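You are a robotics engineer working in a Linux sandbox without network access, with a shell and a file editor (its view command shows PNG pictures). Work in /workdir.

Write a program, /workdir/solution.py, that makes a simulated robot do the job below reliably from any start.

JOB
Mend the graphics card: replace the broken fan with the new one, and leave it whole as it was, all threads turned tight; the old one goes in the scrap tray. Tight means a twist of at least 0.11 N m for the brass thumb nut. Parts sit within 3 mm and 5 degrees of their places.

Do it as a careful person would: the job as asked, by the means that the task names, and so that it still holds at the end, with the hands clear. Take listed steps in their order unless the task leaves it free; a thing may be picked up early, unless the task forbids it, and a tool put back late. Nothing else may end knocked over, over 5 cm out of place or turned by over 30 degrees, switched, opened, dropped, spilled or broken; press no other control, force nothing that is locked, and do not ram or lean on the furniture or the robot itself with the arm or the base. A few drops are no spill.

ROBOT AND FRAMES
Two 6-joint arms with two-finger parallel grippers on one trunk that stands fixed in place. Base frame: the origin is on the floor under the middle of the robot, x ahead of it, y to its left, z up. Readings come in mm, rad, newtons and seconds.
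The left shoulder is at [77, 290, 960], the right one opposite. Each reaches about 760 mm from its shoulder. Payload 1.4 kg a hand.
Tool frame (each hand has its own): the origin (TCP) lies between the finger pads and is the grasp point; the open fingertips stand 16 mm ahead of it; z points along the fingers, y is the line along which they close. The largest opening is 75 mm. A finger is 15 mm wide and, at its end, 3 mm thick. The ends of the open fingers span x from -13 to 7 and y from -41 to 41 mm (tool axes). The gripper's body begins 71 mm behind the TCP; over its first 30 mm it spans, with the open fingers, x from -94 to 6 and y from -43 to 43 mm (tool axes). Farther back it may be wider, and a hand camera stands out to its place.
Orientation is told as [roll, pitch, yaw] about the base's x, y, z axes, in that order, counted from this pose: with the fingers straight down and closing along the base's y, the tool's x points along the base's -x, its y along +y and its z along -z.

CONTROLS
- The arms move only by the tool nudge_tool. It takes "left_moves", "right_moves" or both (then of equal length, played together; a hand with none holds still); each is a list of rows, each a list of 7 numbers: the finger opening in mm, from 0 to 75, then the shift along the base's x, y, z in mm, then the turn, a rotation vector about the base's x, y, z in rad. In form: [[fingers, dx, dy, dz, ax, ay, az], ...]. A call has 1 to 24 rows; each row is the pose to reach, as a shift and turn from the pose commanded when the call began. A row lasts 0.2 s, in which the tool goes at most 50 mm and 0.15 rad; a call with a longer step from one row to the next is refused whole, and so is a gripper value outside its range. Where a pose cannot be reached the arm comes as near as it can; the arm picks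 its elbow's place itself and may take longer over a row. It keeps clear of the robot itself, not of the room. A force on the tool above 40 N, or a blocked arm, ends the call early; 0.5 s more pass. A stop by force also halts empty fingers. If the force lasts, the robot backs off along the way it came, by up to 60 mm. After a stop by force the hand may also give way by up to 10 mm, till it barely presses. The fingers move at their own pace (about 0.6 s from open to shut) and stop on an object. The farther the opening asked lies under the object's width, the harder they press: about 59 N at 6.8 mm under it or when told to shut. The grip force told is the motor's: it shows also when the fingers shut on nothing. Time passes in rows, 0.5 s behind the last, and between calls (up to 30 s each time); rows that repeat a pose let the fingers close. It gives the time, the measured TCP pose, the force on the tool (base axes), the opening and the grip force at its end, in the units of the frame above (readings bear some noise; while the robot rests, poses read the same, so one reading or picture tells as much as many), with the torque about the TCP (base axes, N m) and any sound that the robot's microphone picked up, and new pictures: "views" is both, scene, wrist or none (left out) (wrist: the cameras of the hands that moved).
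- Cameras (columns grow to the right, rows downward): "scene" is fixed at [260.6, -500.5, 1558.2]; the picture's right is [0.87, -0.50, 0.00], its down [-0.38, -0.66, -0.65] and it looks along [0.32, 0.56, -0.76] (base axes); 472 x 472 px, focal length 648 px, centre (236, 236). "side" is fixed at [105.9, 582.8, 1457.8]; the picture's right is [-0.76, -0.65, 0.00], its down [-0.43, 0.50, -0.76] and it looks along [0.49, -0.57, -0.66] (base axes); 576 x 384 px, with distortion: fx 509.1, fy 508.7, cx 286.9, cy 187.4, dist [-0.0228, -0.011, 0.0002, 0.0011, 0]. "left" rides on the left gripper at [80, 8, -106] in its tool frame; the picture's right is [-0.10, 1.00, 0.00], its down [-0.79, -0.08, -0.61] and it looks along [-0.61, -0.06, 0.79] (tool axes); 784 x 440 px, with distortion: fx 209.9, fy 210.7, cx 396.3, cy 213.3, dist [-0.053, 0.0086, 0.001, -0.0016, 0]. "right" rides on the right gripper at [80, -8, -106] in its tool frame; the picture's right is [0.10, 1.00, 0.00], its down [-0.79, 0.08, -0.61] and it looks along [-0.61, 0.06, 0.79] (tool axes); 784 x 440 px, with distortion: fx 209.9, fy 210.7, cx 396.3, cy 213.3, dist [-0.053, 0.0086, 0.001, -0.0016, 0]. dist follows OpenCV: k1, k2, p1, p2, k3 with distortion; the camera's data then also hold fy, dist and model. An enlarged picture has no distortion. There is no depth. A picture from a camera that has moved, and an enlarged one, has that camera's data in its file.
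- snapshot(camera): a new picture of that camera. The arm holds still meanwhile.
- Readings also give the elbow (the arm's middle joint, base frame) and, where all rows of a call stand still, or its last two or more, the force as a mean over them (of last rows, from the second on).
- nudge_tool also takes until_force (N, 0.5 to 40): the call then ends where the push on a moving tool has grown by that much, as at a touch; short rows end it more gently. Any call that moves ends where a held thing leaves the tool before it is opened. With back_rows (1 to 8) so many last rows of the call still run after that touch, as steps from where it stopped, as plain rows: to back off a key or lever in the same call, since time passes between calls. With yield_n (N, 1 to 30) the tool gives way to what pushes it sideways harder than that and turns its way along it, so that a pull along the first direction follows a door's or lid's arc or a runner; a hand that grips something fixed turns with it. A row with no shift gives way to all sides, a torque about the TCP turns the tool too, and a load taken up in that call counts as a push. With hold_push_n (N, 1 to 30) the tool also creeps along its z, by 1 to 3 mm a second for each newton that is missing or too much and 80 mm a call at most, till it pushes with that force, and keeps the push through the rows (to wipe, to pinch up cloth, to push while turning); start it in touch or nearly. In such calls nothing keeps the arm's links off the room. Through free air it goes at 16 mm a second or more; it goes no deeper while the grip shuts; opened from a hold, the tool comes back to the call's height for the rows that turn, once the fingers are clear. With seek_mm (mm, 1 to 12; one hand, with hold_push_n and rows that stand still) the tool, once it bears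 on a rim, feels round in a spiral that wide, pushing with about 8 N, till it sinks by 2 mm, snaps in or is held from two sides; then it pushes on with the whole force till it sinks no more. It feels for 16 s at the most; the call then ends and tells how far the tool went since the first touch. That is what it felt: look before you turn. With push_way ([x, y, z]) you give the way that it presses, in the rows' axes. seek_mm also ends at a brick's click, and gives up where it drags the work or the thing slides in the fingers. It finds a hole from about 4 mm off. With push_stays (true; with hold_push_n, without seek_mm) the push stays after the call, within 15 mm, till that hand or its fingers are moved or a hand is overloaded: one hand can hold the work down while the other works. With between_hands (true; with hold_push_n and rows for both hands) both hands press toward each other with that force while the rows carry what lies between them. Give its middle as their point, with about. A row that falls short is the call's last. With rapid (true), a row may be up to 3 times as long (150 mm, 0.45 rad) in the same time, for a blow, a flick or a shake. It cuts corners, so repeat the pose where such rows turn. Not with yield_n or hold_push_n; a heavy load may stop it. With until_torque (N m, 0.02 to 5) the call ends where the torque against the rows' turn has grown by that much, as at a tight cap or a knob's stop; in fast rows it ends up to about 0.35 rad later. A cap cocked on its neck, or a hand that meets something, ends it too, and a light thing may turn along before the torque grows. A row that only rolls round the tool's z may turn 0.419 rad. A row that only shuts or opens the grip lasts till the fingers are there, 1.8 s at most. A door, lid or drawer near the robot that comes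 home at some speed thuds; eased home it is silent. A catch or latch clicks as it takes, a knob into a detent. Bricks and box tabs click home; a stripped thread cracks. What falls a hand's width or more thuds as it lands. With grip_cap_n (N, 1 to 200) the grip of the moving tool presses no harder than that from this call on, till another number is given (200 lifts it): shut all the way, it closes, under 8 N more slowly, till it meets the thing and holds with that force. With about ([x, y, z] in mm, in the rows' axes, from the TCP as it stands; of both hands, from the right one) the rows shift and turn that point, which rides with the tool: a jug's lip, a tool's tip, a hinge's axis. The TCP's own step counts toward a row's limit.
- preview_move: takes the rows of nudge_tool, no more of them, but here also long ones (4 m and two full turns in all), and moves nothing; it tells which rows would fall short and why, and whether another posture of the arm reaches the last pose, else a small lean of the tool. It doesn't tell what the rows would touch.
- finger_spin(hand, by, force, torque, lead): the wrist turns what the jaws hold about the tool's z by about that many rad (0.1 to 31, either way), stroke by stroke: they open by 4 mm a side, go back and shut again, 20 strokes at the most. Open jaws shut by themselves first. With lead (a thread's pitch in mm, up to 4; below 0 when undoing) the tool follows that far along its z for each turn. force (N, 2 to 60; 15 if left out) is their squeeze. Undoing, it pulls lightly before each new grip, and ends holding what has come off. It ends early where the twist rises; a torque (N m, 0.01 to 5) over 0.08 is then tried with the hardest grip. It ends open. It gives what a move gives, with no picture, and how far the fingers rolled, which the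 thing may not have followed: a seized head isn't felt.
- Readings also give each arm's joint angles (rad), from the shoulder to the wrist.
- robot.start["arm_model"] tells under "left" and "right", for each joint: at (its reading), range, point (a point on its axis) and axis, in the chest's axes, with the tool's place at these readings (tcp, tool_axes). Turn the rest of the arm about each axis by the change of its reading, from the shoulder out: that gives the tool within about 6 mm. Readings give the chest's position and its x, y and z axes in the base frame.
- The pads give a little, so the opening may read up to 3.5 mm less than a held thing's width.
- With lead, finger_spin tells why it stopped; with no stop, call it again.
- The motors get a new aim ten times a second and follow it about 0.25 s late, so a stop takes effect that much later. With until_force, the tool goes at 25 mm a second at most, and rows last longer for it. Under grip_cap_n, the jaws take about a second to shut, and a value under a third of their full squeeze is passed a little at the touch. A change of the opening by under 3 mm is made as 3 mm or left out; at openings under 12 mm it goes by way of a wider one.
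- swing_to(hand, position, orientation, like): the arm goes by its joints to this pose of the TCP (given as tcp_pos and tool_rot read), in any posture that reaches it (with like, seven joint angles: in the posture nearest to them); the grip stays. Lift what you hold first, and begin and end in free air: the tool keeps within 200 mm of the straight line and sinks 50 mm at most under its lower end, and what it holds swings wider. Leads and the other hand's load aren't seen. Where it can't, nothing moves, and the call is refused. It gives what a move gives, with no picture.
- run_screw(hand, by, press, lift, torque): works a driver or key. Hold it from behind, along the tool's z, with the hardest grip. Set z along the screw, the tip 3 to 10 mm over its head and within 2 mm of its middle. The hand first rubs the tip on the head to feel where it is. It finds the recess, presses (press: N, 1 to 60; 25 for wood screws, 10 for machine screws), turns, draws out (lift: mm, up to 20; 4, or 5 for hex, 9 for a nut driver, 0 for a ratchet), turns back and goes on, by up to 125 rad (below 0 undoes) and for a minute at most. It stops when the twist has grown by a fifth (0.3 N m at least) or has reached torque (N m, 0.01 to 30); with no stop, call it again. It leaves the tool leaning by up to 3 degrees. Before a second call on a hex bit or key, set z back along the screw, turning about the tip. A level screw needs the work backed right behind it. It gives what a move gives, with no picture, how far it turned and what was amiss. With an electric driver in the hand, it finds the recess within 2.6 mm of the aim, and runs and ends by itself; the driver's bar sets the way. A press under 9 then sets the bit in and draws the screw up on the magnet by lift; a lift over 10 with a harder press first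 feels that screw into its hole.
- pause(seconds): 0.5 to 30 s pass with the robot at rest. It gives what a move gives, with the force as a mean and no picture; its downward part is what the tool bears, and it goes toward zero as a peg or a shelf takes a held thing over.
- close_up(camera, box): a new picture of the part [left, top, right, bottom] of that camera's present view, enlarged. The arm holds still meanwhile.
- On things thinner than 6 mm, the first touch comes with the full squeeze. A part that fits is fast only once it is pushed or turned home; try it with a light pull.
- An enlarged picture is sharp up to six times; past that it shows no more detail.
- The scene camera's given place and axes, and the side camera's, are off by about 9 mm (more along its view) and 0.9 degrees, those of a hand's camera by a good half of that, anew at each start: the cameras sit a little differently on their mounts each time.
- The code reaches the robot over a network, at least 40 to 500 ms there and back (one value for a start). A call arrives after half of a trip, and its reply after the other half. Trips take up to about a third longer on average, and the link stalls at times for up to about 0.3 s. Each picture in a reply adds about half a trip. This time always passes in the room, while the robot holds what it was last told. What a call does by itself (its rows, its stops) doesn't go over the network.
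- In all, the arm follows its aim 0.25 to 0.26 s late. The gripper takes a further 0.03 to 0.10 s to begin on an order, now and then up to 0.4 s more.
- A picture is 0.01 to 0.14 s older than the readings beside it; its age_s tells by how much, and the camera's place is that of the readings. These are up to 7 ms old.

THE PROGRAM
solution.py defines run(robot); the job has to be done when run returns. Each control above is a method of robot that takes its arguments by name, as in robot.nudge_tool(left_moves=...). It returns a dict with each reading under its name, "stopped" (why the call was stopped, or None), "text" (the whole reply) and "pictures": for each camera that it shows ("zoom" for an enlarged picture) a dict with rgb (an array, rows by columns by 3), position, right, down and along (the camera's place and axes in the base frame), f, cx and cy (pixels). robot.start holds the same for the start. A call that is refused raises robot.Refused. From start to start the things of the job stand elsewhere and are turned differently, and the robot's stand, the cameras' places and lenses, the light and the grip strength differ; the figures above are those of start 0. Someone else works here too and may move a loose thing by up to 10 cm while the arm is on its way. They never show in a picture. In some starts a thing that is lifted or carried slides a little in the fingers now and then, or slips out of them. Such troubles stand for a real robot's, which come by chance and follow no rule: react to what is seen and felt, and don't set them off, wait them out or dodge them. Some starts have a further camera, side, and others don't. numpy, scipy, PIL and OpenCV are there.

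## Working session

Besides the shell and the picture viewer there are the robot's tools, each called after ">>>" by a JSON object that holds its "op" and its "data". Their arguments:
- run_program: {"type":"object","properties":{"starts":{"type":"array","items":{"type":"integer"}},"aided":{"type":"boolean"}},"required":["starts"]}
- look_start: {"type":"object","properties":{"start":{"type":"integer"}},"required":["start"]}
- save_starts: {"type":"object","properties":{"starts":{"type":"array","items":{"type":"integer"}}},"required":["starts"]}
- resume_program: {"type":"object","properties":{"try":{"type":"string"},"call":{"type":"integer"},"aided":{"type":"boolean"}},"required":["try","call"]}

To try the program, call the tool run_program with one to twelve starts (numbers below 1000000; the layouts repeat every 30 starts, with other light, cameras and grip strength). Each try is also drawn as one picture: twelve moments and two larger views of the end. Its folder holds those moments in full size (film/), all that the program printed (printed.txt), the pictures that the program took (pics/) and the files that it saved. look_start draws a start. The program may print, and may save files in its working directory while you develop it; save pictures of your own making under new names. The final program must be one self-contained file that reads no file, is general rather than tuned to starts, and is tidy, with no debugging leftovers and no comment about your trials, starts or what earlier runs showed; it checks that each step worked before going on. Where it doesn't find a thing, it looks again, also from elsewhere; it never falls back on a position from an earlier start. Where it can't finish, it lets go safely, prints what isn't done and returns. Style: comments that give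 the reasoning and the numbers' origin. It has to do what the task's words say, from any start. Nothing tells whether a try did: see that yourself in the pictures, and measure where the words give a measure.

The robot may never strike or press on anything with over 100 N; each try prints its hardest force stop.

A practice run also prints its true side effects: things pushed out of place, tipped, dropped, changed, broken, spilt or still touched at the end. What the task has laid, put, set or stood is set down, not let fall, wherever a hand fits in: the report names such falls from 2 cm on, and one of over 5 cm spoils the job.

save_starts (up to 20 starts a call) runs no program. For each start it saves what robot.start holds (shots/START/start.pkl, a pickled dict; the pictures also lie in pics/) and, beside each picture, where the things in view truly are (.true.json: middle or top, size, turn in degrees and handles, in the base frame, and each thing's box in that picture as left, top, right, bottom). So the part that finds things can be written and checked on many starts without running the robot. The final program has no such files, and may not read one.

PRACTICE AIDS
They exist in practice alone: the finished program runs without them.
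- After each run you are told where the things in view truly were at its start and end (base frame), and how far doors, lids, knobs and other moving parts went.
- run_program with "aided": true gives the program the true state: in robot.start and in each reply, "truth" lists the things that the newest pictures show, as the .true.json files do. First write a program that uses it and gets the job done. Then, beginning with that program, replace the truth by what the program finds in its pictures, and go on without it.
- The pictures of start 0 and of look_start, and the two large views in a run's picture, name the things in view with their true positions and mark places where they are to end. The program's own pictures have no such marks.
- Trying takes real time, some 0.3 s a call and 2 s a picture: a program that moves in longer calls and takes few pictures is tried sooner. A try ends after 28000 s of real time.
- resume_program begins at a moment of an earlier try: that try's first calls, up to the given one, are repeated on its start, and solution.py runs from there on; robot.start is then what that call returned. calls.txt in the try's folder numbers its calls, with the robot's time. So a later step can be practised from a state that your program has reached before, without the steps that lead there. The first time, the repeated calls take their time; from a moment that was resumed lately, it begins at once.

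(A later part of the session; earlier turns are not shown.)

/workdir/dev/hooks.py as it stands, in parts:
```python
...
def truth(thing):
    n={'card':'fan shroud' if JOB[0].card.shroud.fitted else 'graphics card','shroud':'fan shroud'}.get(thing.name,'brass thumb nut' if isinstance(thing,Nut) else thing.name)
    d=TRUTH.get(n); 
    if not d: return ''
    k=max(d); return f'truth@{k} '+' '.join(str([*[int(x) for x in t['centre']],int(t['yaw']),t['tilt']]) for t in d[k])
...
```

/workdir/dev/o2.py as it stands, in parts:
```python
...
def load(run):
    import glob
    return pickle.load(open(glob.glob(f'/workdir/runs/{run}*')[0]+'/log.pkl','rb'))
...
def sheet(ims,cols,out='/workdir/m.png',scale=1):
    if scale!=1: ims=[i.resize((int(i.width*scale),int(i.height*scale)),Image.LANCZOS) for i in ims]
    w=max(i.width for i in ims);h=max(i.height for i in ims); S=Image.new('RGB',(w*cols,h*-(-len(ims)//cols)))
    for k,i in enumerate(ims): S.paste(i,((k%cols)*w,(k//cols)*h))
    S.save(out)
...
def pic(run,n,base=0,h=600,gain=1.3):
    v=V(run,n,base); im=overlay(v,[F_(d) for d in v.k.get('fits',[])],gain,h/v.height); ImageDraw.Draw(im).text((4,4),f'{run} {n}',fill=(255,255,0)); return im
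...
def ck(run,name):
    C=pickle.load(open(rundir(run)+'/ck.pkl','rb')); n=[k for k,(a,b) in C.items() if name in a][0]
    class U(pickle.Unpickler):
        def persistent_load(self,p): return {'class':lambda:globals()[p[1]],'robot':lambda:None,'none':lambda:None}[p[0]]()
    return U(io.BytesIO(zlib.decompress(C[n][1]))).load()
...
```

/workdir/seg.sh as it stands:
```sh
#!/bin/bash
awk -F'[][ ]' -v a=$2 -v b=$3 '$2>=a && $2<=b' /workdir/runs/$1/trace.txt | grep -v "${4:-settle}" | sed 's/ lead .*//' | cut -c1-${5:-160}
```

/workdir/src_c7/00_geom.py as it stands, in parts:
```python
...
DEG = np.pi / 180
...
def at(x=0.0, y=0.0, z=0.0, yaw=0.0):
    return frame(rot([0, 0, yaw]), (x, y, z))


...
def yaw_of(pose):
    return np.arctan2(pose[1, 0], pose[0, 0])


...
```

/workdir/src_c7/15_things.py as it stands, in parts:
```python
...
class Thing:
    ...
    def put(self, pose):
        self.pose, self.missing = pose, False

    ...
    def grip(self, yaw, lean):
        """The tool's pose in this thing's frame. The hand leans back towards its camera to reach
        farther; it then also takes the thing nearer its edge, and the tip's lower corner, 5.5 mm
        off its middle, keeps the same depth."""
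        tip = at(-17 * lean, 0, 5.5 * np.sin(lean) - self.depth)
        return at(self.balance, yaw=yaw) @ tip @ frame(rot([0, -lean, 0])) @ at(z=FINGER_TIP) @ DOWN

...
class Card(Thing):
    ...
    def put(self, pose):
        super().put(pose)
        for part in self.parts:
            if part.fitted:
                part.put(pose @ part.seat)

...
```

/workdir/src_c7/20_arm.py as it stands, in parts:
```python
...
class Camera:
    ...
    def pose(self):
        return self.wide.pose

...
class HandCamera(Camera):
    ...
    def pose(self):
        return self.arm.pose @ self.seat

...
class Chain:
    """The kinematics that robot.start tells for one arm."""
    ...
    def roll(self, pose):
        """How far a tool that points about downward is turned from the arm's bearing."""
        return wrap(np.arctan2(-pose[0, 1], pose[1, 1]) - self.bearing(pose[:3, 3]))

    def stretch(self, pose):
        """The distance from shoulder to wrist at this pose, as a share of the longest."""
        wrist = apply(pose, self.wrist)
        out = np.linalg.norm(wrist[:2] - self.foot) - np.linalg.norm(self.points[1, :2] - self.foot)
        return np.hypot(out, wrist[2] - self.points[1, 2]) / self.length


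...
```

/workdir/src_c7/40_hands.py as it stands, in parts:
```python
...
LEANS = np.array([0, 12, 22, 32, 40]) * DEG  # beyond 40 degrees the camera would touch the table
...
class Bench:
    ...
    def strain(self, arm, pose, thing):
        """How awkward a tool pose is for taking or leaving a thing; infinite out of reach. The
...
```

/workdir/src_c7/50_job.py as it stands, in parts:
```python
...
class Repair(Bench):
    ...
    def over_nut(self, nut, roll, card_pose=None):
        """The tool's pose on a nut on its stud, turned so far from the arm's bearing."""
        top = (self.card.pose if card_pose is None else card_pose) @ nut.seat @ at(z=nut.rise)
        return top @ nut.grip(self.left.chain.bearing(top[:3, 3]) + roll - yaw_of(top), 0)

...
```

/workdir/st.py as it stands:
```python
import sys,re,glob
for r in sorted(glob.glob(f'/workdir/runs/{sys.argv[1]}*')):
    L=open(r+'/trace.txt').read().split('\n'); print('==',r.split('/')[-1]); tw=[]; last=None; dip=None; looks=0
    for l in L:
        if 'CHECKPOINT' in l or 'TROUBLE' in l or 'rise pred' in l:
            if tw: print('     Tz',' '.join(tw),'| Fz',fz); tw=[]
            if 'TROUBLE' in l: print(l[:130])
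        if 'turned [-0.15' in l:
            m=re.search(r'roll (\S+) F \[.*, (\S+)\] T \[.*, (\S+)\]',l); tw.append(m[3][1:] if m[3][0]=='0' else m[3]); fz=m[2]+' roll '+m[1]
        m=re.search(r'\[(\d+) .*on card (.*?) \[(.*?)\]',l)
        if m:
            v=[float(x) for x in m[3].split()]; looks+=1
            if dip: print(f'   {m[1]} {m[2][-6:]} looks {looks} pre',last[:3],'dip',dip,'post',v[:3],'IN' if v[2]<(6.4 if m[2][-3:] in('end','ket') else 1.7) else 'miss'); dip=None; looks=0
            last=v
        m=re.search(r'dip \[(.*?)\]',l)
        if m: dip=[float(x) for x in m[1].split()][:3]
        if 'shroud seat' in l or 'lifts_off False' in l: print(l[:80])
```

```bash
cd /workdir && grep -l "left the tool" runs/*/trace.txt | wc -l; grep -c "left the tool" runs/02[1256]*/trace.txt | grep -v ":0"; grep -h "slid\|shut to" runs/02[1256]*/printed.txt; ls -d runs/02[1256]* | wc -l; python3 st.py 026 | grep -v "Tz\|shroud seat" | cut -c1-120; cat dev/o2.py
```

```text
4
runs/021_start7/trace.txt:2
Trying to fit the shroud: the shroud has slid in the fingers.
26
== 026_start61
   218 ew fan looks 6 pre [-0.8, 1.7, 10.3] dip [-3.4, -0.4, -6.4] post [0.1, -0.0, -0.0] IN
   253 shroud looks 9 pre [-1.1, 1.9, 12.8] dip [-3.8, -0.7, -5.5] post [-0.4, -0.9, 0.2] IN
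   292 's end looks 10 pre [-0.1, 2.1, 10.5] dip [-3.1, 1.2, -5.2] post [0.1, -0.1, 5.1] IN
   387 racket looks 6 pre [-0.7, 0.6, 9.8] dip [-1.9, -0.6, -5.4] post [-0.1, -0.5, 3.9] IN
== 026_start64
[268 580.4] TROUBLE the card has moved
   300 ew fan looks 6 pre [0.9, 0.8, 10.4] dip [-1.9, 0.7, -4.1] post [-0.3, 0.1, 1.2] IN
   332 shroud looks 6 pre [0.5, 1.4, 11.8] dip [-0.4, 0.2, -1.4] post [-0.3, 1.3, 11.4] miss
   337 shroud looks 2 pre [1.2, 1.1, 12.9] dip [-1.1, 0.4, -3.7] post [0.7, -0.5, 0.7] IN
   370 's end looks 8 pre [1.0, 0.7, 9.8] dip [-0.5, 0.2, -2.4] post [-0.1, -0.3, 5.2] IN
   481 racket looks 7 pre [-0.1, 1.7, 11.9] dip [-1.1, 0.2, -2.8] post [-0.0, -0.7, 4.9] IN
== 026_start66
   239 ew fan looks 6 pre [-0.3, 0.2, 9.6] dip [-2.1, 0.6, -4.2] post [0.0, 0.1, 0.5] IN
   262 shroud looks 6 pre [-0.8, 1.2, 12.5] dip [-1.7, 0.4, -4.0] post [0.2, -0.3, 0.3] IN
   291 's end looks 7 pre [-0.2, 1.9, 10.6] dip [-1.9, 1.3, -5.5] post [0.3, 0.2, 4.6] IN
   390 racket looks 8 pre [-0.5, 1.2, 10.5] dip [-1.8, 0.3, -4.0] post [-1.0, 1.8, 6.8] miss
   400 racket looks 4 pre [-0.9, 1.5, 11.2] dip [0.0, -0.0, -1.9] post [-1.1, 1.1, 6.8] miss
   425 racket looks 9 pre [0.2, 0.4, 9.7] dip [-1.0, 0.2, -3.2] post [0.3, 1.7, 6.1] IN
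[431 912.2] TROUBLE the thumb nut by the bracket is not on its stud
[465 978.5] TROUBLE the thumb nut by the bracket is not where it was
[497 1042.8] TROUBLE the thumb nut by the bracket is not where it was
[523 1100.0] TROUBLE the thumb nut by the bracket is not where it was
[551 1158.2] TROUBLE the thumb nut by the bracket is not where it was
[584 1223.1] TROUBLE the thumb nut by the bracket is not where it was
[611 1282.5] TROUBLE the thumb nut by the bracket is not where it was
[642 1347.6] TROUBLE the thumb nut by the bracket is not where it was
== 026_start71
   283 ew fan looks 7 pre [-0.4, 1.5, 10.2] dip [1.2, -0.1, -3.4] post [-0.7, 4.0, 7.6] miss
   308 ew fan looks 9 pre [-0.3, 1.5, 10.1] dip [-1.9, 0.1, -4.9] post [-0.3, 0.1, 0.4] IN
   329 shroud looks 5 pre [-0.3, 1.0, 12.1] dip [-1.9, -0.1, -4.4] post [-0.4, 0.3, 0.3] IN
   367 's end looks 10 pre [0.1, 0.8, 9.1] dip [-1.9, 0.6, -5.6] post [0.4, 0.1, 4.7] IN
   471 racket looks 7 pre [-0.5, 1.1, 11.1] dip [1.1, 0.1, -1.9] post [-1.2, 2.8, 8.0] miss
   479 racket looks 3 pre [-0.5, 1.3, 11.6] dip [-1.5, -0.2, -5.6] post [-0.1, -0.2, 4.7] IN
== 026_start73
   266 ew fan looks 7 pre [0.2, 0.9, 9.9] dip [-1.1, 0.4, -2.1] post [0.1, -0.2, 1.2] IN
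   306 shroud looks 11 pre [0.5, 1.7, 12.8] dip [-0.9, 0.2, -3.0] post [0.7, 1.3, 10.6] miss
   320 shroud looks 5 pre [-0.0, 0.9, 13.5] dip [-2.6, 0.8, -5.3] post [0.8, -0.3, -0.1] IN
   347 's end looks 7 pre [0.3, 1.2, 9.5] dip [-1.6, 0.7, -4.8] post [0.6, 0.4, 3.6] IN
   461 racket looks 7 pre [0.3, 1.0, 9.6] dip [-2.0, -0.2, -5.7] post [-0.2, -0.4, 3.8] IN
== 026_start74
   249 ew fan looks 8 pre [0.3, 0.6, 9.5] dip [-1.6, 0.6, -5.5] post [0.3, 0.3, 0.5] IN
   277 shroud looks 7 pre [0.5, 1.5, 13.2] dip [-3.1, 0.9, -6.2] post [0.8, -0.1, 0.2] IN
   329 's end looks 13 pre [-0.1, -0.2, 9.6] dip [-1.3, 0.5, -3.8] post [1.0, 1.4, 8.3] miss
   337 's end looks 3 pre [0.2, 0.6, 9.5] dip [-1.9, 0.6, -4.1] post [0.1, 0.0, 5.1] IN
   432 racket looks 6 pre [0.5, 1.4, 9.6] dip [-1.6, -0.3, -4.4] post [-0.2, -0.3, 4.3] IN
== 026_start75
   263 ew fan looks 5 pre [1.5, 0.3, 10.4] dip [-0.5, 0.1, -3.5] post [-0.1, -0.5, 0.2] IN
   291 shroud looks 7 pre [2.0, 0.6, 13.7] dip [-2.6, 1.4, -5.6] post [-0.2, -0.3, 0.5] IN
   329 's end looks 10 pre [0.8, 0.5, 11.2] dip [-1.6, 0.9, -3.3] post [-0.2, 0.4, 5.1] IN
   453 racket looks 7 pre [1.5, 1.0, 10.3] dip [-2.1, 0.6, -5.7] post [-0.1, -0.6, 4.5] IN
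== 026_start76
   287 ew fan looks 5 pre [1.0, 0.9, 10.2] dip [-0.6, 0.9, -2.3] post [0.1, -0.5, 1.4] IN
   314 shroud looks 6 pre [1.3, 1.0, 13.0] dip [-1.0, 0.6, -2.2] post [0.6, 0.7, 11.1] miss
   322 shroud looks 3 pre [1.1, 0.8, 14.0] dip [-1.9, 1.0, -3.6] post [-0.4, 0.2, 1.2] IN
   363 's end looks 11 pre [-0.0, 0.0, 9.2] dip [-0.8, 0.4, -3.2] post [1.0, 0.1, 4.6] IN
   478 racket looks 8 pre [0.4, 0.7, 9.5] dip [-1.5, 0.3, -4.7] post [0.3, 0.1, 4.6] IN
== 026_start77
   259 ew fan looks 9 pre [-0.6, 1.6, 10.3] dip [-1.8, -0.1, -5.3] post [0.8, 0.1, 1.1] IN
   283 shroud looks 5 pre [-0.7, 0.6, 12.7] dip [0.0, -0.3, -1.4] post [0.3, 1.6, 12.0] miss
   291 shroud looks 3 pre [-0.1, 0.7, 12.5] dip [-2.0, -0.2, -3.8] post [0.3, 0.0, 1.6] IN
   322 's end looks 8 pre [0.2, 1.0, 9.4] dip [-1.5, 0.4, -4.1] post [-0.3, -0.2, 4.7] IN
   426 racket looks 9 pre [-0.6, 1.1, 10.1] dip [-2.1, -0.4, -4.3] post [-0.4, -0.4, 3.7] IN
== 026_start78
   222 ew fan looks 7 pre [-1.0, 1.5, 11.1] dip [-2.3, 0.6, -5.0] post [-0.1, -0.6, 0.5] IN
   259 shroud looks 11 pre [-0.2, 0.7, 13.0] dip [-3.1, 0.4, -6.0] post [-0.3, -0.7, 0.9] IN
   290 's end looks 8 pre [-0.3, 0.8, 9.3] dip [-1.6, 1.1, -4.8] post [0.2, 0.0, 5.0] IN
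   386 racket looks 6 pre [-0.3, 0.8, 9.0] dip [-0.8, 0.0, -2.6] post [-0.3, -0.3, 4.5] IN
== 026_start79
   268 ew fan looks 5 pre [1.0, 0.7, 10.6] dip [-1.6, 0.7, -4.4] post [0.8, -0.5, -0.1] IN
[286 596.1] TROUBLE the left arm cannot reach [487.  53. 767.]
   333 shroud looks 7 pre [0.8, 0.4, 12.7] dip [-1.4, 0.4, -4.5] post [-0.4, 0.2, 0.3] IN
   383 's end looks 13 pre [2.5, 0.8, 10.7] dip [0.2, -0.1, -1.4] post [0.1, 0.1, 5.2] IN
   493 racket looks 7 pre [0.2, 0.8, 9.8] dip [-1.5, 0.1, -6.0] post [0.0, -0.2, 4.0] IN
== 026_start80
[23 35.2] TROUBLE the card is out of reach
[24 41.4] TROUBLE the card is out of reach
[25 47.2] TROUBLE the card is out of reach
import pickle,sys,glob,time,numpy as np
exec(''.join(open(f).read() for f in sorted(glob.glob('/workdir/src/*.py'))))
np.set_printoptions(suppress=True,linewidth=190,precision=2)
def load(run):
    import glob
    return pickle.load(open(glob.glob(f'/workdir/runs/{run}*')[0]+'/log.pkl','rb'))
def rp(o,side):
    r,p,y=o[side+'_tool_rot']; return frame(rot([0,0,y])@rot([0,p,0])@rot([r,0,0]),o[side+'_tcp_pos'])@DOWN
def exact(L,side='left'):
    st=L[0][2]; ch=Chain(st['arm_model'][side],st['chest position']); C=rp(st,side); out=[]
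    rq=lambda o:ch.inverse(rp(o,side),np.array(o[side+'_joint angles'])[Chain.JOINTS])[0]
    q=rq(st); c=q
    for i,(n,k,o) in enumerate(L):
        if n!='nudge_tool' or side+'_moves' not in k: continue
        r=k[side+'_moves'][-1]; C=frame(rot(r[4:])@C[:3,:3],C[:3,3]+r[1:4]); q1=rq(o)
        if o['stopped']: C=rp(o,side)
        c1=ch.inverse(C,q1)[0]; out.append(dict(i=i,n=len(k[side+'_moves']),q0=q,q1=q1,c0=c,c1=c1,o=o,k=k)); q,c=q1,c1
    return ch,out
from PIL import Image, ImageDraw
def view(L,i,hide=True):
    n,k,o=L[i]; v=View(list(o['pictures'].values())[0]); v.pose=k['pose']
    if hide: v=v.without(np.max([v.area(apply(inv(k['X']),o)) for o in finger_outlines(k['gap'])],0))
    v.k=k; v.truth=o.get('truth'); return v
def ortho(v,T,z,ur,vr,s=6,grid=10,gain=1.5):
    """T: thing->camera"""
    u,w=np.meshgrid(np.arange(ur[0],ur[1],1/s),np.arange(vr[1],vr[0],-1/s))
    P=apply(T,np.stack([u,w,0*u+z],-1)); im=cv2.remap(v.rgb,v.project(P).astype(np.float32),None,cv2.INTER_CUBIC)
    im=Image.fromarray((255*np.clip(im/255*gain,0,1)**.8).astype(np.uint8)); d=ImageDraw.Draw(im)
    for x in range(int(np.ceil(ur[0]/grid))*grid,ur[1],grid):
        d.text(((x-ur[0])*s-6,0),str(x),fill=(255,255,0))
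        for y in range(int(np.ceil(vr[0]/grid))*grid,vr[1],grid):
            px,py=(x-ur[0])*s,(vr[1]-y)*s; d.line([px-2,py,px+2,py],fill=(255,0,255)); d.line([px,py-2,px,py+2],fill=(255,0,255))
    for y in range(int(np.ceil(vr[0]/grid))*grid,vr[1],grid): d.text((0,(vr[1]-y)*s-5),str(y),fill=(255,255,0))
    return im
def overlay(v,fits,gain=1.4,scale=1):
    im=Image.fromarray((255*np.clip(v.rgb/255*gain,0,1)**.8).astype(np.uint8))
    if scale!=1: im=im.resize((int(im.width*scale),int(im.height*scale)),Image.LANCZOS)
    d=ImageDraw.Draw(im)
    for f in fits:
        sp=(v.project(apply(f.pose,f.edges.points))+.5)*scale-.5
        for p,a,s in zip(sp,f.agreed,f.shown):
            if s: d.ellipse([p[0]-1,p[1]-1,p[0]+1,p[1]+1],fill=(0,255,0) if a else (255,0,0))
    return im
def sheet(ims,cols,out='/workdir/m.png',scale=1):
    if scale!=1: ims=[i.resize((int(i.width*scale),int(i.height*scale)),Image.LANCZOS) for i in ims]
    w=max(i.width for i in ims);h=max(i.height for i in ims); S=Image.new('RGB',(w*cols,h*-(-len(ims)//cols)))
    for k,i in enumerate(ims): S.paste(i,((k%cols)*w,(k//cols)*h))
    S.save(out)
def show(six): return (np.array(six)*[1,1,1,57.3,57.3,57.3]).round(2)
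from scipy.optimize import least_squares
def bundle(views,poses,model,p,free,reaches=(5,3,2,2),fixpose=False,spread=(20,20,20,.1,.1,.1)):
    """model(p,eye,k)->Edges ; point count must not depend on p"""
    p=dict(p)
    for reach in reaches:
        data=[]
        for k,(v,T) in enumerate(zip(views,poses)):
            eye=inv(T)[:3,3]; n,f,g,s=match_edges(v,model(p,eye,k).moved(T),reach); data.append((eye,n,f,g))
        def res(x):
            q=dict(p); q.update({a:p[a]+x[i] for i,a in enumerate(free)}); r=[x[:len(free)]*.02]
            for k,(v,T,(eye,n,f,g)) in enumerate(zip(views,poses,data)):
                d=x[len(free)+6*k:][:6]; r.append(d/np.array(spread)*.3)
                r.append(np.sum((v.project(apply(T@twist(d),model(q,eye,k).points))-f)*n,1)[g])
            return np.concatenate(r)
        s=least_squares(res,np.zeros(len(free)+6*len(views)),loss='cauchy',f_scale=max(.4,reach/5),x_scale=np.r_[[1]*len(free),[1,1,1,.01,.01,.01]*len(views)],max_nfev=12)
        p.update({a:p[a]+s.x[i] for i,a in enumerate(free)}); poses=[T@twist(s.x[len(free)+6*k:][:6]) for k,T in enumerate(poses)]
    sd=np.sqrt(np.diag(np.linalg.inv(s.jac.T@s.jac)))*.4
    print('median res',np.median(abs(s.fun)).round(2),{a:f'{p[a]:.2f}~{sd[i]:.2f}' for i,a in enumerate(free)}); return p,poses
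def seg(a,b,darker,colour,n):
    a,b=np.array(a,float),np.array(b,float); return Edges(a+np.outer((np.arange(n)+.5)/n,b-a),(b-a)/np.linalg.norm(b-a),darker,colour)
def rundir(run): return glob.glob(f'/workdir/runs/{run}*')[0]
_L={}
def V(run,n,base=0,hide=True):
    """view of call n (as numbered in trace.txt)"""
    L=_L.setdefault(run,None) or load(run); _L[run]=L
    name,k,o=L[n-1-base]; key,p=next(iter(o['pictures'].items()))
    idx=sum(1 for l in L[:n-base] if l[2].get('pictures'))
    f=[sorted((x for x in glob.glob(f'{rundir(run)}/pics/*.png') if not x.split('/')[-1].startswith('000')),key=lambda x:int(x.split('/')[-1].split('_')[0]))[idx-1-sum(1 for l in L if l[2].get('pictures'))]]
    p=dict(p,rgb=np.array(Image.open(f[0]).convert('RGB'))); v=View(p)
    if 'pose' in k:
        v.pose=k['pose']
        if hide: v=v.without(np.max([v.area(apply(inv(k['X']),o)) for o in finger_outlines(k['gap'])],0))
    v.k=k; v.truth=o.get('truth'); return v
class F_:
    def __init__(s,d): s.pose=d['pose']; s.edges=Edges(d['edges'],0,0,0); s.agreed=d['agreed']; s.shown=d['shown']
def pic(run,n,base=0,h=600,gain=1.3):
    v=V(run,n,base); im=overlay(v,[F_(d) for d in v.k.get('fits',[])],gain,h/v.height); ImageDraw.Draw(im).text((4,4),f'{run} {n}',fill=(255,255,0)); return im
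def moves(run,side='left'):
    L=load(run); n=int(run.split('start')[1]); st=pickle.load(open(f"/workdir/shots/{n%30}/start.pkl",'rb'))
    ch=Chain(st['arm_model'][side],st['chest position']); out=[]
    rq=lambda o:ch.inverse(rp(o,side),np.array(o[side+'_joint angles'])[Chain.JOINTS])[0]
    o0=st if n<30 else None
    first=True
    for i,(n_,k,o) in enumerate(L):
        if n_!='nudge_tool' or side+'_moves' not in k: continue
        if o0 is None: return ch,None
        if first: C=rp(o0,side); q=c=rq(o0); first=False
        r=k[side+'_moves'][-1]; C=frame(rot(r[4:])@C[:3,:3],C[:3,3]+r[1:4]); q1=rq(o)
        if o['stopped']: C=rp(o,side)
        c1=ch.inverse(C,q1)[0]; out.append(dict(i=i+1,n=len(k[side+'_moves']),q0=q,q1=q1,c0=c,c1=c1,o=o,k=k)); q,c=q1,c1
    return ch,out
def story(run,a,b,base=0,near=None):
    L=load(run)
    for i in range(a-1-base,b-base):
        n,k,o=L[i]; T=[t for t in o.get('truth') or [] if 'centre' in t]
        f=lambda t:f"{[int(x) for x in t['centre']]} {int(t['yaw'])}/{t['tilt']}"
        nuts=[t for t in T if 'nut' in t['name']]; card=[t for t in T if t['name']=='graphics card']
        if n=='nudge_tool' and 'left_moves' in k:
            p=np.array(o['left_tcp_pos']); nuts.sort(key=lambda t:np.linalg.norm(t['centre']-p))
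            print(i+1+base,f"{len(k['left_moves']):2d}r",o['time_s'],p,'q7',o['left_joint angles'][6],'gap',o['left_finger_gap'],'F',o['left_contact_force'],'Tz',o['left_wrist_torque'][2],'| nut',f(nuts[0]) if nuts else '','card',f(card[0]) if card else '',o['stopped'] or '',[x for x in o if 'sound' in x or 'hear' in x])
def twists(run,a,b,base=0):
    L=load(run); out=[]; last=None
    for i in range(a-1-base,b-base):
        n,k,o=L[i]
        if n!='nudge_tool' or 'left_moves' not in k or o['left_finger_gap']>20: continue
        T=[t for t in o.get('truth') or [] if 'centre' in t]; p=np.array(o['left_tcp_pos'])
        nuts=sorted([t for t in T if 'nut' in t['name']],key=lambda t:np.linalg.norm(t['centre']-p)); card=[t for t in T if t['name']=='graphics card']
        if len(k['left_moves'])>1:
            out.append(f"\n{i+1+base} hand {np.degrees(o['left_tool_rot'][2]):.1f} nut {nuts[0]['yaw']:.0f} card {card[0]['yaw']:.0f} gap {o['left_finger_gap']} Tz {o['left_wrist_torque'][2]}" if nuts and card else '')
        else: out.append(f"({np.degrees(o['left_tool_rot'][2]):.1f} {o['left_wrist_torque'][2]})")
    print(*out)
import io,zlib
def ck(run,name):
    C=pickle.load(open(rundir(run)+'/ck.pkl','rb')); n=[k for k,(a,b) in C.items() if name in a][0]
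    class U(pickle.Unpickler):
        def persistent_load(self,p): return {'class':lambda:globals()[p[1]],'robot':lambda:None,'none':lambda:None}[p[0]]()
    return U(io.BytesIO(zlib.decompress(C[n][1]))).load()
def groundmap(J,extra=()):
    g=J.ground; im=np.zeros(g.mat.shape+(3,),np.uint8); im[...,0]=g.mat*100; im[...,1]=g.open*100; im[...,2]=(g.room>25)*200
    for t in J.lying(): im[t.distance(g.GRID)==0]=255
    for p in extra: im[g.cells(p)]=(255,0,0)
    return Image.fromarray(im[::-1,::-1]).resize((1000,640),0)
```

```bash
cd /workdir && grep -B3 -A3 "left the tool" runs/021_start7/trace.txt | cut -c1-170; cat > t.py <<'E'
exec(open('dev/o2.py').read())
J=ck('026_start80','bring the card')
c=J.card; print(c.pose[:3,3],yaw_of(c.pose)/DEG)
for arm in J.arms:
  for way in (0,1):
    for lean in LEANS:
        p=c.pose@c.grip(np.pi*way,lean)
        print(arm.side,way,round(lean/DEG),[round(arm.chain.stretch(at(z=z)@p),3) for z in (0,60)],round(arm.chain.roll(p),2),J.strain(arm,p,c))
E
python3 t.py; ./seg.sh 026_start79 272 300 "settle\|fit " 170; ./seg.sh 026_start64 255 275 "settle" 170
```

```text
[185 478.8]      fit card span 7.5 n 231/298 0.78  [-0.2 -0.  -0.1  0.1 -0.1  0. ] 0.1s
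[185 478.8]    saw card [440.4 140.6 772.  -90.9   0.1] learnt truth@185 [451, 153, 760, -90, 0]
[189 484.2]    settle 4 [-0.7  0.1  1.  -0.  -0.3  0.1]
[191 489.9]    reply stopped in row 11 (left hand): the held thing left the tool; the commanded pose is now the measured one ['stopped in row 11 (left hand): the held thi
[192 491.1] TROUBLE the left arm stopped: stopped in row 11 (left hand): the held thing left the tool; the commanded pose is now the measured one
[192 491.1]   let_go [435.7 114.3 792.7 -90.9   1. ] F [0.6, -0.2, 0.0] T [-0.01, 0.01, 0.0] gap 0.0 lead [-0. -0.  0.  0. -0. -0.]
[196 496.4]      fit broken fan span 20.0 n 55/138 0.40 FAIL [ 15.5   0.9 -14.4   1.2  -0.6   0.9] 0.2s
[197 496.4]      fit broken fan span 20.0 n 30/141 0.21 FAIL [ 45.2 -33.5 -25.3   1.7   1.7  28.1] 0.2s
[558.43  86.91 772.  ] -103.36951624746354
left 0 0 [np.float64(1.034), np.float64(1.052)] -1.41 inf
left 0 12 [np.float64(1.014), np.float64(1.034)] -1.42 inf
left 0 22 [np.float64(1.005), np.float64(1.023)] -1.43 inf
left 0 32 [np.float64(1.002), np.float64(1.018)] -1.44 inf
left 0 40 [np.float64(1.005), np.float64(1.017)] -1.45 inf
left 1 0 [np.float64(1.004), np.float64(1.023)] 1.73 inf
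left 1 12 [np.float64(1.02), np.float64(1.039)] 1.74 inf
left 1 22 [np.float64(1.04), np.float64(1.058)] 1.76 inf
left 1 32 [np.float64(1.065), np.float64(1.08)] 1.77 inf
left 1 40 [np.float64(1.088), np.float64(1.1)] 1.77 inf
right 0 0 [np.float64(1.132), np.float64(1.149)] -2.47 inf
right 0 12 [np.float64(1.219), np.float64(1.235)] -2.48 inf
right 0 22 [np.float64(1.293), np.float64(1.307)] -2.48 inf
right 0 32 [np.float64(1.365), np.float64(1.376)] -2.49 inf
right 0 40 [np.float64(1.42), np.float64(1.429)] -2.49 inf
right 1 0 [np.float64(1.262), np.float64(1.277)] 0.67 inf
right 1 12 [np.float64(1.174), np.float64(1.191)] 0.68 inf
right 1 22 [np.float64(1.103), np.float64(1.12)] 0.69 inf
right 1 32 [np.float64(1.037), np.float64(1.052)] 0.69 inf
right 1 40 [np.float64(0.989), np.float64(1.002)] 0.69 inf
[272 580.9]    travelled left [446. 114. 823.] miss [ 1.   3.8 -0.3  0.4 -0.  -0.1]
[274 580.9]    saw shroud [483.3  56.2 758.  -33.6   0.4] learnt truth@274 [486, 49, 749, -34, 0]
[276 586.5]    saw shroud [489.9  50.9 761.  -33.7   0.1] learnt truth@276 [486, 49, 749, -34, 0]
[286 596.1] TROUBLE the left arm cannot reach [487.  53. 767.]
[287 600.4]   pick left shroud lean 12 roll -0.06 stretch 0.902 strain 12
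[288 607.0]    travelled left [484.  55. 826.] miss [-1.3  1.3 -0.4  0.2  0.   0.6]
[289 607.0]    saw shroud [484.5  54.7 761.2 -33.7   0.5] learnt truth@289 [486, 49, 749, -34, 0]
[291 609.4]    saw shroud [482.3  56.1 758.2 -33.8   0.1] learnt truth@291 [486, 49, 749, -34, 0]
[294 612.6]    saw shroud [483.   55.6 758.3 -33.6   0.2] learnt truth@294 [486, 49, 749, -34, 0]
[300 621.4]   picked [480.6  56.9 779.  -33.6   0.4] F [0.4, -0.8, -3.6] T [-0.03, -0.04, 0.02] gap 58.4
[300 621.4]   set_down left shroud [445. 505. 759.  30.   0.]
[256 563.4]      fit new fan span 7.5 n 136/150 0.91  [ 0.9 -0.6 -0.7  0.1 -0.2  0. ] 0.2s
[256 563.4]    saw new fan [461.5 460.5 750.2  29.8   0.9] learnt truth@256 [476, 454, 745, -150, 0]
[258 565.9]      fit new fan span 7.5 n 129/153 0.84  [-0.5 -0.4 -0.1  0.2  0.1 -0. ] 0.1s
[258 565.9]    saw new fan [461.3 460.1 750.   29.7   0.9] learnt truth@258 [476, 454, 745, -150, 0]
[263 574.0]   picked [458.4 458.9 772.3  29.7   1. ] F [-0.3, -0.5, -3.7] T [0.01, -0.04, 0.01] gap 48.9
[265 580.4]    travelled left [451.  86. 801.] miss [ 2.   5.3 -1.3  1.  -0.3  0.7]
[266 580.4]      fit new fan span 4.5 n 102/112 0.91  [ 0.1 -0.2  1.7  0.4  0.1  0.3] 0.0s
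[266 580.4]      fit card span 7.5 n 23/176 0.13 FAIL [2.4 4.8 0.7 2.3 0.4 1.7] 0.1s
[267 580.4]      fit card span 7.5 n 30/179 0.17 FAIL [-3.4  5.8  4.4  1.2 -0.3  2.9] 0.1s
[268 580.4]      fit card span 33 n 177/180 0.98  [  4.5 -23.7  -1.3  -0.9  -0.7   3.2] 1.3s
[268 580.4]    saw card [429.5 111.7 771.1 -90.5   0.9] learnt truth@268 [439, 118, 760, -91, 0]
[268 580.4] TROUBLE the card has moved
[269 585.3]   set_down left new fan [ 535.   100.   750.  -124.2    0. ]
[270 588.9]    travelled left [535. 100. 787.] miss [ 1.2 -2.1  3.8 -0.3 -0.2  0.2]
[271 588.9]      fit new fan span 4.5 n 94/112 0.84  [-0.1 -0.1  0.2 -0.6 -0.2 -0.2] 0.0s
[272 592.4]   let_go [ 536.    99.8  749.6 -124.1    0.5] F [3.7, -0.3, 3.5] T [-0.04, 0.23, -0.03] gap 48.9
[274 596.2]   pick left new fan lean 0 roll -1.77 stretch 0.951 strain 24
[275 598.3]    travelled left [536. 100. 818.] miss [-0.6  0.8  1.4  0.4  0.3  0.4]
```

```bash
cd /workdir && python3 jumps.py 026 | head -30; cat > t.py <<'E'
exec(open('dev/o2.py').read())
import json
J=ck('026_start80','bring the card')
c=J.card
for n in range(30):
    T={}
    for f in glob.glob(f'shots/{n}/pics/*.true.json'):
        d=json.load(open(f))
        for t in (d if isinstance(d,list) else d.get('things',d)):
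            if 'centre' in t: T[t['name']]=t
    st=pickle.load(open(f'shots/{n}/start.pkl','rb'))
    if 'fan shroud' not in T: print(n,'unseen'); continue
    t=T['fan shroud']; c.put(at(*t['centre'][:2],772,t['yaw']*DEG))
    best=[]
    for arm in J.arms:
        arm.chain=Chain(st['arm_model'][arm.side],st['chest position'])
        best.append(min((max(arm.chain.stretch(at(z=z)@p) for z in (0,60)),round(l/DEG)) for way in (0,1) for l in LEANS for p in [c.pose@c.grip(np.pi*way,l)] if abs(arm.chain.roll(p))+.6*l<1.8))
    print(n,np.array(t['centre'][:2]),t['yaw'],np.array([J.left.chain.stretch(J.over_nut(u,0)) for u in c.nuts]),np.array(best).ravel(),J.left.chain.foot.round())
print(J.left.chain.wrist,J.left.chain.length)
E
python3 t.py
```

```text
026_start79 241 242 fan shroud [[448.0, 106.0, 749.0]] -> [[486.0, 49.0, 749.0]] card [array([442., 231., 760.])] [[277.0, 353.0, 952.0], [275.0, -353.0, 950.0]]
0 [453.  80.] -44.0 [1.05 0.81] [ 0.58 40.    1.04  0.  ] [ 60. 300.]
1 [317. 304.] -112.0 [0.53 0.62] [ 0.46 40.    0.98 40.  ] [ 60. 300.]
2 [469. 115.] -96.0 [0.98 0.9 ] [ 0.8  40.    0.91 40.  ] [ 60. 300.]
3 [415.  91.] -112.0 [0.89 0.85] [ 0.78 22.    0.76 40.  ] [ 60. 300.]
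4 [474. 125.] -45.0 [1.05 0.81] [ 0.6  40.    1.13  0.  ] [ 60. 300.]
5 [552. 142.] -131.0 [1.01 1.11] [ 0.9  40.    0.99 40.  ] [ 60. 300.]
6 [444. 162.] -130.0 [0.81 0.9 ] [ 0.72 40.    0.87 40.  ] [ 60. 300.]
7 [502. 108.] -70.0 [1.08 0.91] [ 0.75 40.    1.06 40.  ] [ 60. 300.]
8 [431. 259.] -148.0 [0.69 0.89] [ 0.53 40.    1.04 40.  ] [ 60. 300.]
9 [462.  34.] -105.0 [1.04 0.96] [ 0.86 40.    0.79 40.  ] [ 60. 300.]
10 [550.  96.] -67.0 [1.18 1.  ] [ 0.83 40.    1.15 40.  ] [ 60. 300.]
11 [527. 257.] -155.0 [0.86 1.08] [ 0.67 40.    1.14 40.  ] [ 60. 300.]
12 [410. 188.] -134.0 [0.73 0.84] [ 0.63 40.    0.88 40.  ] [ 60. 300.]
13 [561. 220.] -51.0 [1.14 0.95] [ 0.77 40.    1.37 22.  ] [ 60. 300.]
14 [389. 251.] -75.0 [0.77 0.67] [ 0.58 40.    1.05 40.  ] [ 60. 300.]
15 [420. 111.] -54.0 [0.96 0.73] [ 0.53 40.    1.01 40.  ] [ 60. 300.]
16 [442. 118.] -20.0 [1.01 0.75] [ 0.52 40.    1.   40.  ] [ 60. 300.]
17 [511. 337.] -103.0 [0.9  0.98] [ 0.81 40.    1.24 40.  ] [ 60. 300.]
18 [437. 182.] -137.0 [0.77 0.9 ] [ 0.66 40.    0.9  40.  ] [ 60. 300.]
19 [467. 205.] -24.0 [0.99 0.74] [ 0.52 40.    1.19 40.  ] [ 60. 300.]
20 [555.  89.] -104.0 [1.13 1.08] [ 1.01 32.    1.   40.  ] [ 60. 300.]
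21 [531. 103.] -69.0 [1.14 0.96] [ 0.79 40.    1.11 40.  ] [ 60. 300.]
22 [382. 158.] -59.0 [0.85 0.64] [ 0.47 40.    0.98 40.  ] [ 60. 300.]
23 [539.  72.] -100.0 [1.13 1.06] [ 0.97 40.    0.97 40.  ] [ 60. 300.]
24 [445. 212.] -76.0 [0.89 0.78] [ 0.67 40.    1.07 40.  ] [ 60. 300.]
25 [461. 261.] -55.0 [0.93 0.76] [ 0.62 40.    1.24 40.  ] [ 60. 300.]
26 [439. 183.] -119.0 [0.81 0.86] [ 0.74 32.    0.9  40.  ] [ 60. 300.]
27 [493.  52.] -91.0 [1.09 0.97] [ 0.84 40.    0.91 40.  ] [ 60. 300.]
28 [514. 158.] -140.0 [0.92 1.05] [ 0.79 40.    0.96 40.  ] [ 60. 300.]
29 [551.  98.] -29.0 [1.21 0.96] [ 0.73 40.    1.12 40.  ] [ 60. 300.]
[ -43.83    0.11 -240.26] 516.2767708574172
```

```bash
cd /workdir && cat > t.py <<'E'
exec(open('dev/o2.py').read())
L=load('026_start64'); last=None
for i,(n,k,o) in enumerate(L):
    for t in o.get('truth') or []:
        if t['name']=='graphics card' and 'centre' in t:
            c=np.array(t['centre'])
            if last is not None and np.linalg.norm(c-last)>4 and 200<i<280: print(i+1,n,c,t['yaw'],t['tilt'],o.get('left_tcp_pos'),o.get('right_tcp_pos'),o.get('left_contact_force'),o.get('left_finger_gap'))
            last=c
E
python3 t.py; ./seg.sh 026_start64 196 256 "settle\|fit \|saw" 170
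```

```text
[201 455.7]   picked [426.1 109.5 794.8 -90.6   1.2] F [1.0, -0.1, -3.1] T [-0.07, -0.04, -0.04] gap 58.3
[201 455.7]   set_down left shroud [520.  250.  759.  -60.6   0. ]
[202 460.1]    travelled left [520. 249. 793.] miss [-0.9 -3.3 -1.4 -0.3  0.3 -0.4]
[204 463.6]   let_go [521.1 250.1 759.5 -60.5   0.4] F [-1.6, 0.2, 4.1] T [0.16, 0.11, 0.05] gap 58.3
[206 467.4] CHECKPOINT put the broken fan in the scrap tray
[206 467.4]   pick right broken fan lean 22 roll 0.77 stretch 0.917 strain 27
[207 472.6]    travelled left [270. 360. 950.] miss [ 1.2 -1.  -1.1 -0.2  0.3 -0.2]
[209 480.1]    travelled right [427.  68. 840.] miss [-0.4 -2.2  0.7 -0.4  0.3 -0.5]
[220 494.4]   picked [449.5  85.  789.5 -93.8   0.4] F [-0.3, -0.7, -3.7] T [0.05, -0.04, 0.01] gap 48.6
[221 499.8]    travelled right [ 438. -153.  805.] miss [-0.   2.4  2.1  0.4 -0.5  0.5]
[222 499.8]   set_down right broken fan [ 446.6 -150.   754.  -150.     0. ]
[223 501.6]    travelled right [ 436. -156.  795.] miss [ 1.1  0.1  0.1 -0.  -0.1 -0.2]
[225 505.1]   let_go [ 447.4 -149.4  751.4 -150.2    0.3] F [-1.3, 0.4, 4.2] T [-0.05, 0.03, 0.06] gap 48.6
[228 508.9]   pick left new fan lean 32 roll 0.27 stretch 0.949 strain 71
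[229 517.3]    travelled right [ 270. -360.  950.] miss [ 0.7  1.  -0.2  0.3 -0.  -0.2]
[231 524.5]    travelled left [624. 107. 818.] miss [-0.7  1.1 -2.4  0.   0.1 -0.1]
[246 542.1]   picked [619.4 108.7 769.4  -2.9   0.2] F [0.4, -0.2, -4.7] T [-0.02, -0.13, 0.05] gap 48.9
[246 542.1]   set_down left new fan [460. 460. 750.  30.   0.]
[248 548.6]    travelled left [445. 451. 789.] miss [ 3.1  0.1  4.1  0.4 -0.6  0.2]
[250 552.1]   let_go [462.2 460.8 750.3  30.2   0.7] F [-2.1, -0.4, 6.6] T [0.01, 0.19, -0.03] gap 48.9
[252 555.9]   pick left new fan lean 0 roll 0.15 stretch 0.888 strain 0
[253 560.9]    travelled left [462. 461. 818.] miss [ 0.9  0.5 -1.8  0.2  0.1  0.4]
```

```bash
cd /workdir && cat > t.py <<'E'
exec(open('dev/o2.py').read())
L=load('026_start64'); last=None
for i,(n,k,o) in enumerate(L):
    if 186<i<270:
      for t in o.get('truth') or []:
        if t['name']=='graphics card' and 'centre' in t:
            s=(t['centre'],t['yaw'],t['tilt'])
            if s!=last: print(i+1,n,s,o.get('left_tcp_pos'),o.get('right_tcp_pos'))
            last=s
E
python3 t.py; ./seg.sh 026_start64 186 228 "settle\|travelled" 150 | grep "card\|broken"
```

```text
188 nudge_tool ([439.0, 118.0, 760.0], -91.0, 0) [446.0, 259.5, 759.5] [272.0, -359.1, 954.9]
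[193 443.4]      fit card span 7.5 n 423/457 0.93  [ 0.5  1.2 -0.2 -0.5 -0.7  0.3] 0.1s
[193 443.4]    saw card [428.1 109.3 772.3 -90.5   1.3] learnt truth@193 [443, 109, 763, -91, 0]
[195 445.9]      fit card span 7.5 n 403/431 0.94  [-0.6 -0.4 -0.  -0.   0.1  0. ] 0.1s
[195 445.9]    saw card [427.9 109.3 772.3 -90.5   1.2] learnt truth@195 [443, 109, 763, -91, 0]
[197 448.6]      fit card span 7.5 n 392/424 0.92  [ 0.5 -0.4  0.   0.2  0.2 -0.1] 0.1s
[197 448.6]    saw card [427.7 108.5 772.3 -90.6   0.9] learnt truth@197 [443, 109, 763, -91, 0]
[206 467.4] CHECKPOINT put the broken fan in the scrap tray
[206 467.4]   pick right broken fan lean 22 roll 0.77 stretch 0.917 strain 27
[210 480.1]      fit card span 7.5 n 107/402 0.27 FAIL [-10.3   6.5  -3.2  -0.2  -0.2  -0.4] 0.1s
[211 480.1]      fit card span 33 n 368/404 0.91  [-7.4 14.3  3.7 -0.3  1.6 -0.5] 1.2s
[211 480.1]    saw card [450.6 116.2 772.2 -93.7   0.9] learnt truth@211 [439, 118, 760, -91, 0]
[213 484.1]      fit card span 7.5 n 328/376 0.87  [-1.  -0.6 -0.4  0.3 -0.   0.1] 0.1s
[213 484.1]    saw card [452.3 114.8 771.9 -93.8   0.6] learnt truth@213 [439, 118, 760, -91, 0]
[216 487.3]      fit card span 7.5 n 295/342 0.86  [-0.2 -0.5  0.5 -0.1 -0.  -0. ] 0.1s
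[216 487.3]    saw card [452.7 114.1 772.2 -93.8   0.5] learnt truth@216 [439, 118, 760, -91, 0]
[222 499.8]   set_down right broken fan [ 446.6 -150.   754.  -150.     0. ]
[224 501.6]      fit broken fan span 4.5 n 80/106 0.75  [-1.1  0.   0.4  0.1  0.2  0. ] 0.0s
[228 508.9]      fit broken fan span 7.5 n 116/139 0.83  [ 0.5  0.3 -0.6  0.4  0.5 -0.1] 0.1s
[228 508.9]    saw broken fan [ 448.5 -148.8  751.5 -150.2    0.4] learnt truth@228 [433, -149, 749, -147, 0]
```

```bash
cd /workdir && cat > t.py <<'E'
exec(open('dev/o2.py').read())
r='026_start66'
L=load(r)
print([(i+1,n,[ (t['centre'],t['yaw'],t['tilt']) for t in o.get('truth') or [] if 'nut' in t['name'] and 'centre' in t and t['tilt']>10]) for i,(n,k,o) in enumerate(L) if 425<i<470 and n=='close_up'][:14])
sheet([pic(r,n,h=400) for n in (366,390,433,434,461,462)],3)
E
python3 t.py
```

```text
[(428, 'close_up', [([476.0, 222.0, 780.0], 61.0, 88)]), (434, 'close_up', [([478.0, 233.0, 780.0], 109.0, 85)]), (438, 'close_up', [([478.0, 233.0, 780.0], 109.0, 85)]), (439, 'close_up', [([478.0, 233.0, 780.0], 109.0, 85)]), (441, 'close_up', [([478.0, 233.0, 780.0], 109.0, 85)]), (443, 'close_up', [([478.0, 233.0, 780.0], 109.0, 85)]), (445, 'close_up', [([478.0, 233.0, 780.0], 109.0, 85)]), (449, 'close_up', [([507.0, 247.0, 798.0], 64.0, 86)]), (454, 'close_up', [([506.0, 246.0, 780.0], 65.0, 85)]), (456, 'close_up', [([506.0, 246.0, 780.0], 65.0, 85)]), (459, 'close_up', [([506.0, 246.0, 780.0], 65.0, 85)]), (462, 'close_up', [([506.0, 246.0, 780.0], 65.0, 85)]), (463, 'close_up', [([506.0, 246.0, 780.0], 65.0, 85)]), (465, 'close_up', [([506.0, 246.0, 780.0], 65.0, 85)])]Traceback (most recent call last):
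  File "/workdir/t.py", line 5, in <module>
    sheet([pic(r,n,h=400) for n in (366,390,433,434,461,462)],3)
           ~~~^^^^^^^^^^^
  File "<string>", line 86, in pic
  File "<string>", line 75, in V
StopIteration
```

View /workdir/m.png

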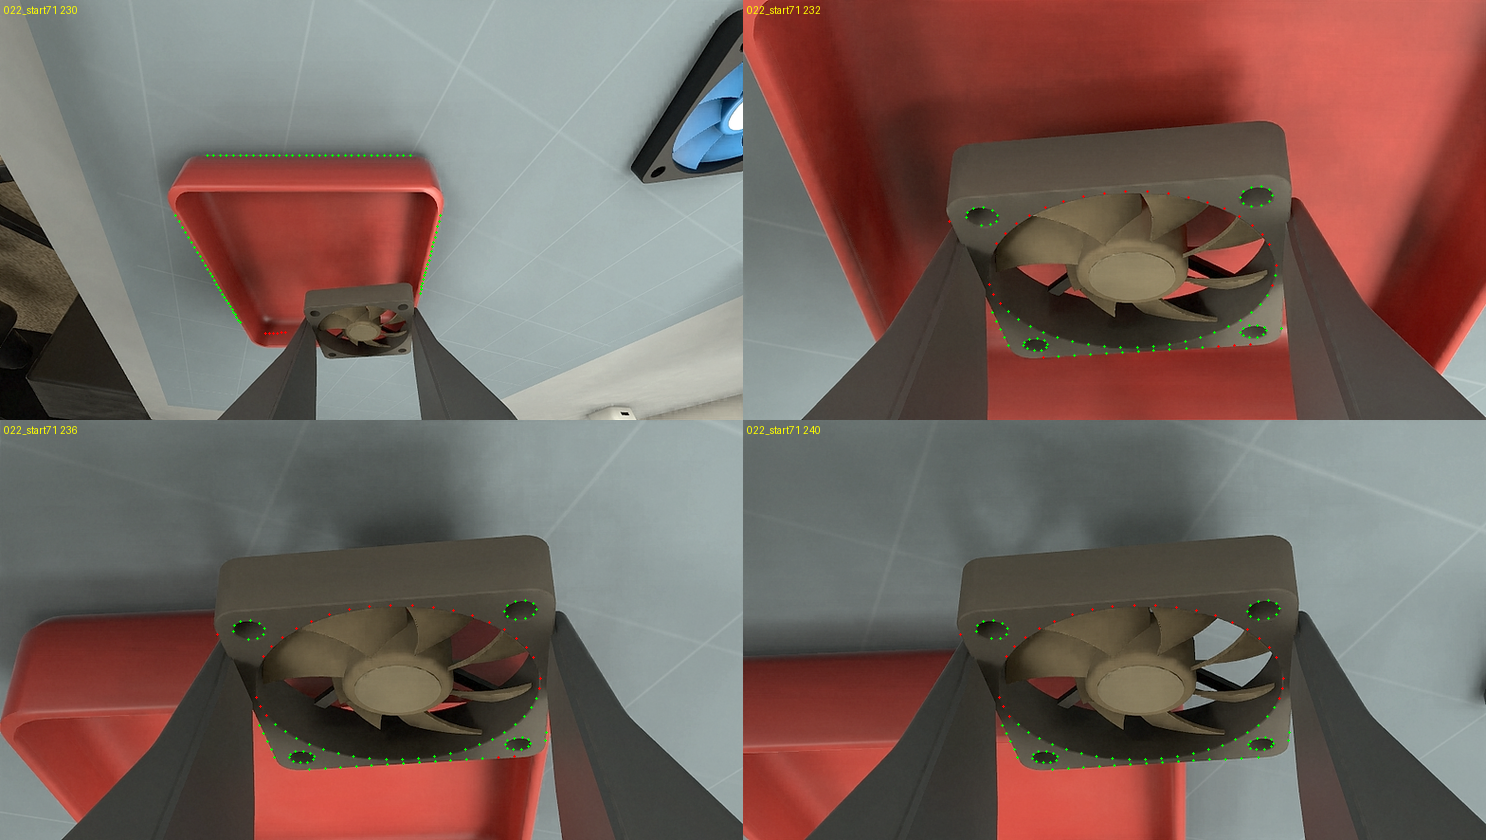

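```bash
cd /workdir && cat > t.py <<'E'
exec(open('dev/o2.py').read())
r='026_start66'
sheet([pic(r,n,h=330) for n in (366,390,428,434,462,463)],3)
E
python3 t.py
```

```text
(no output)
```

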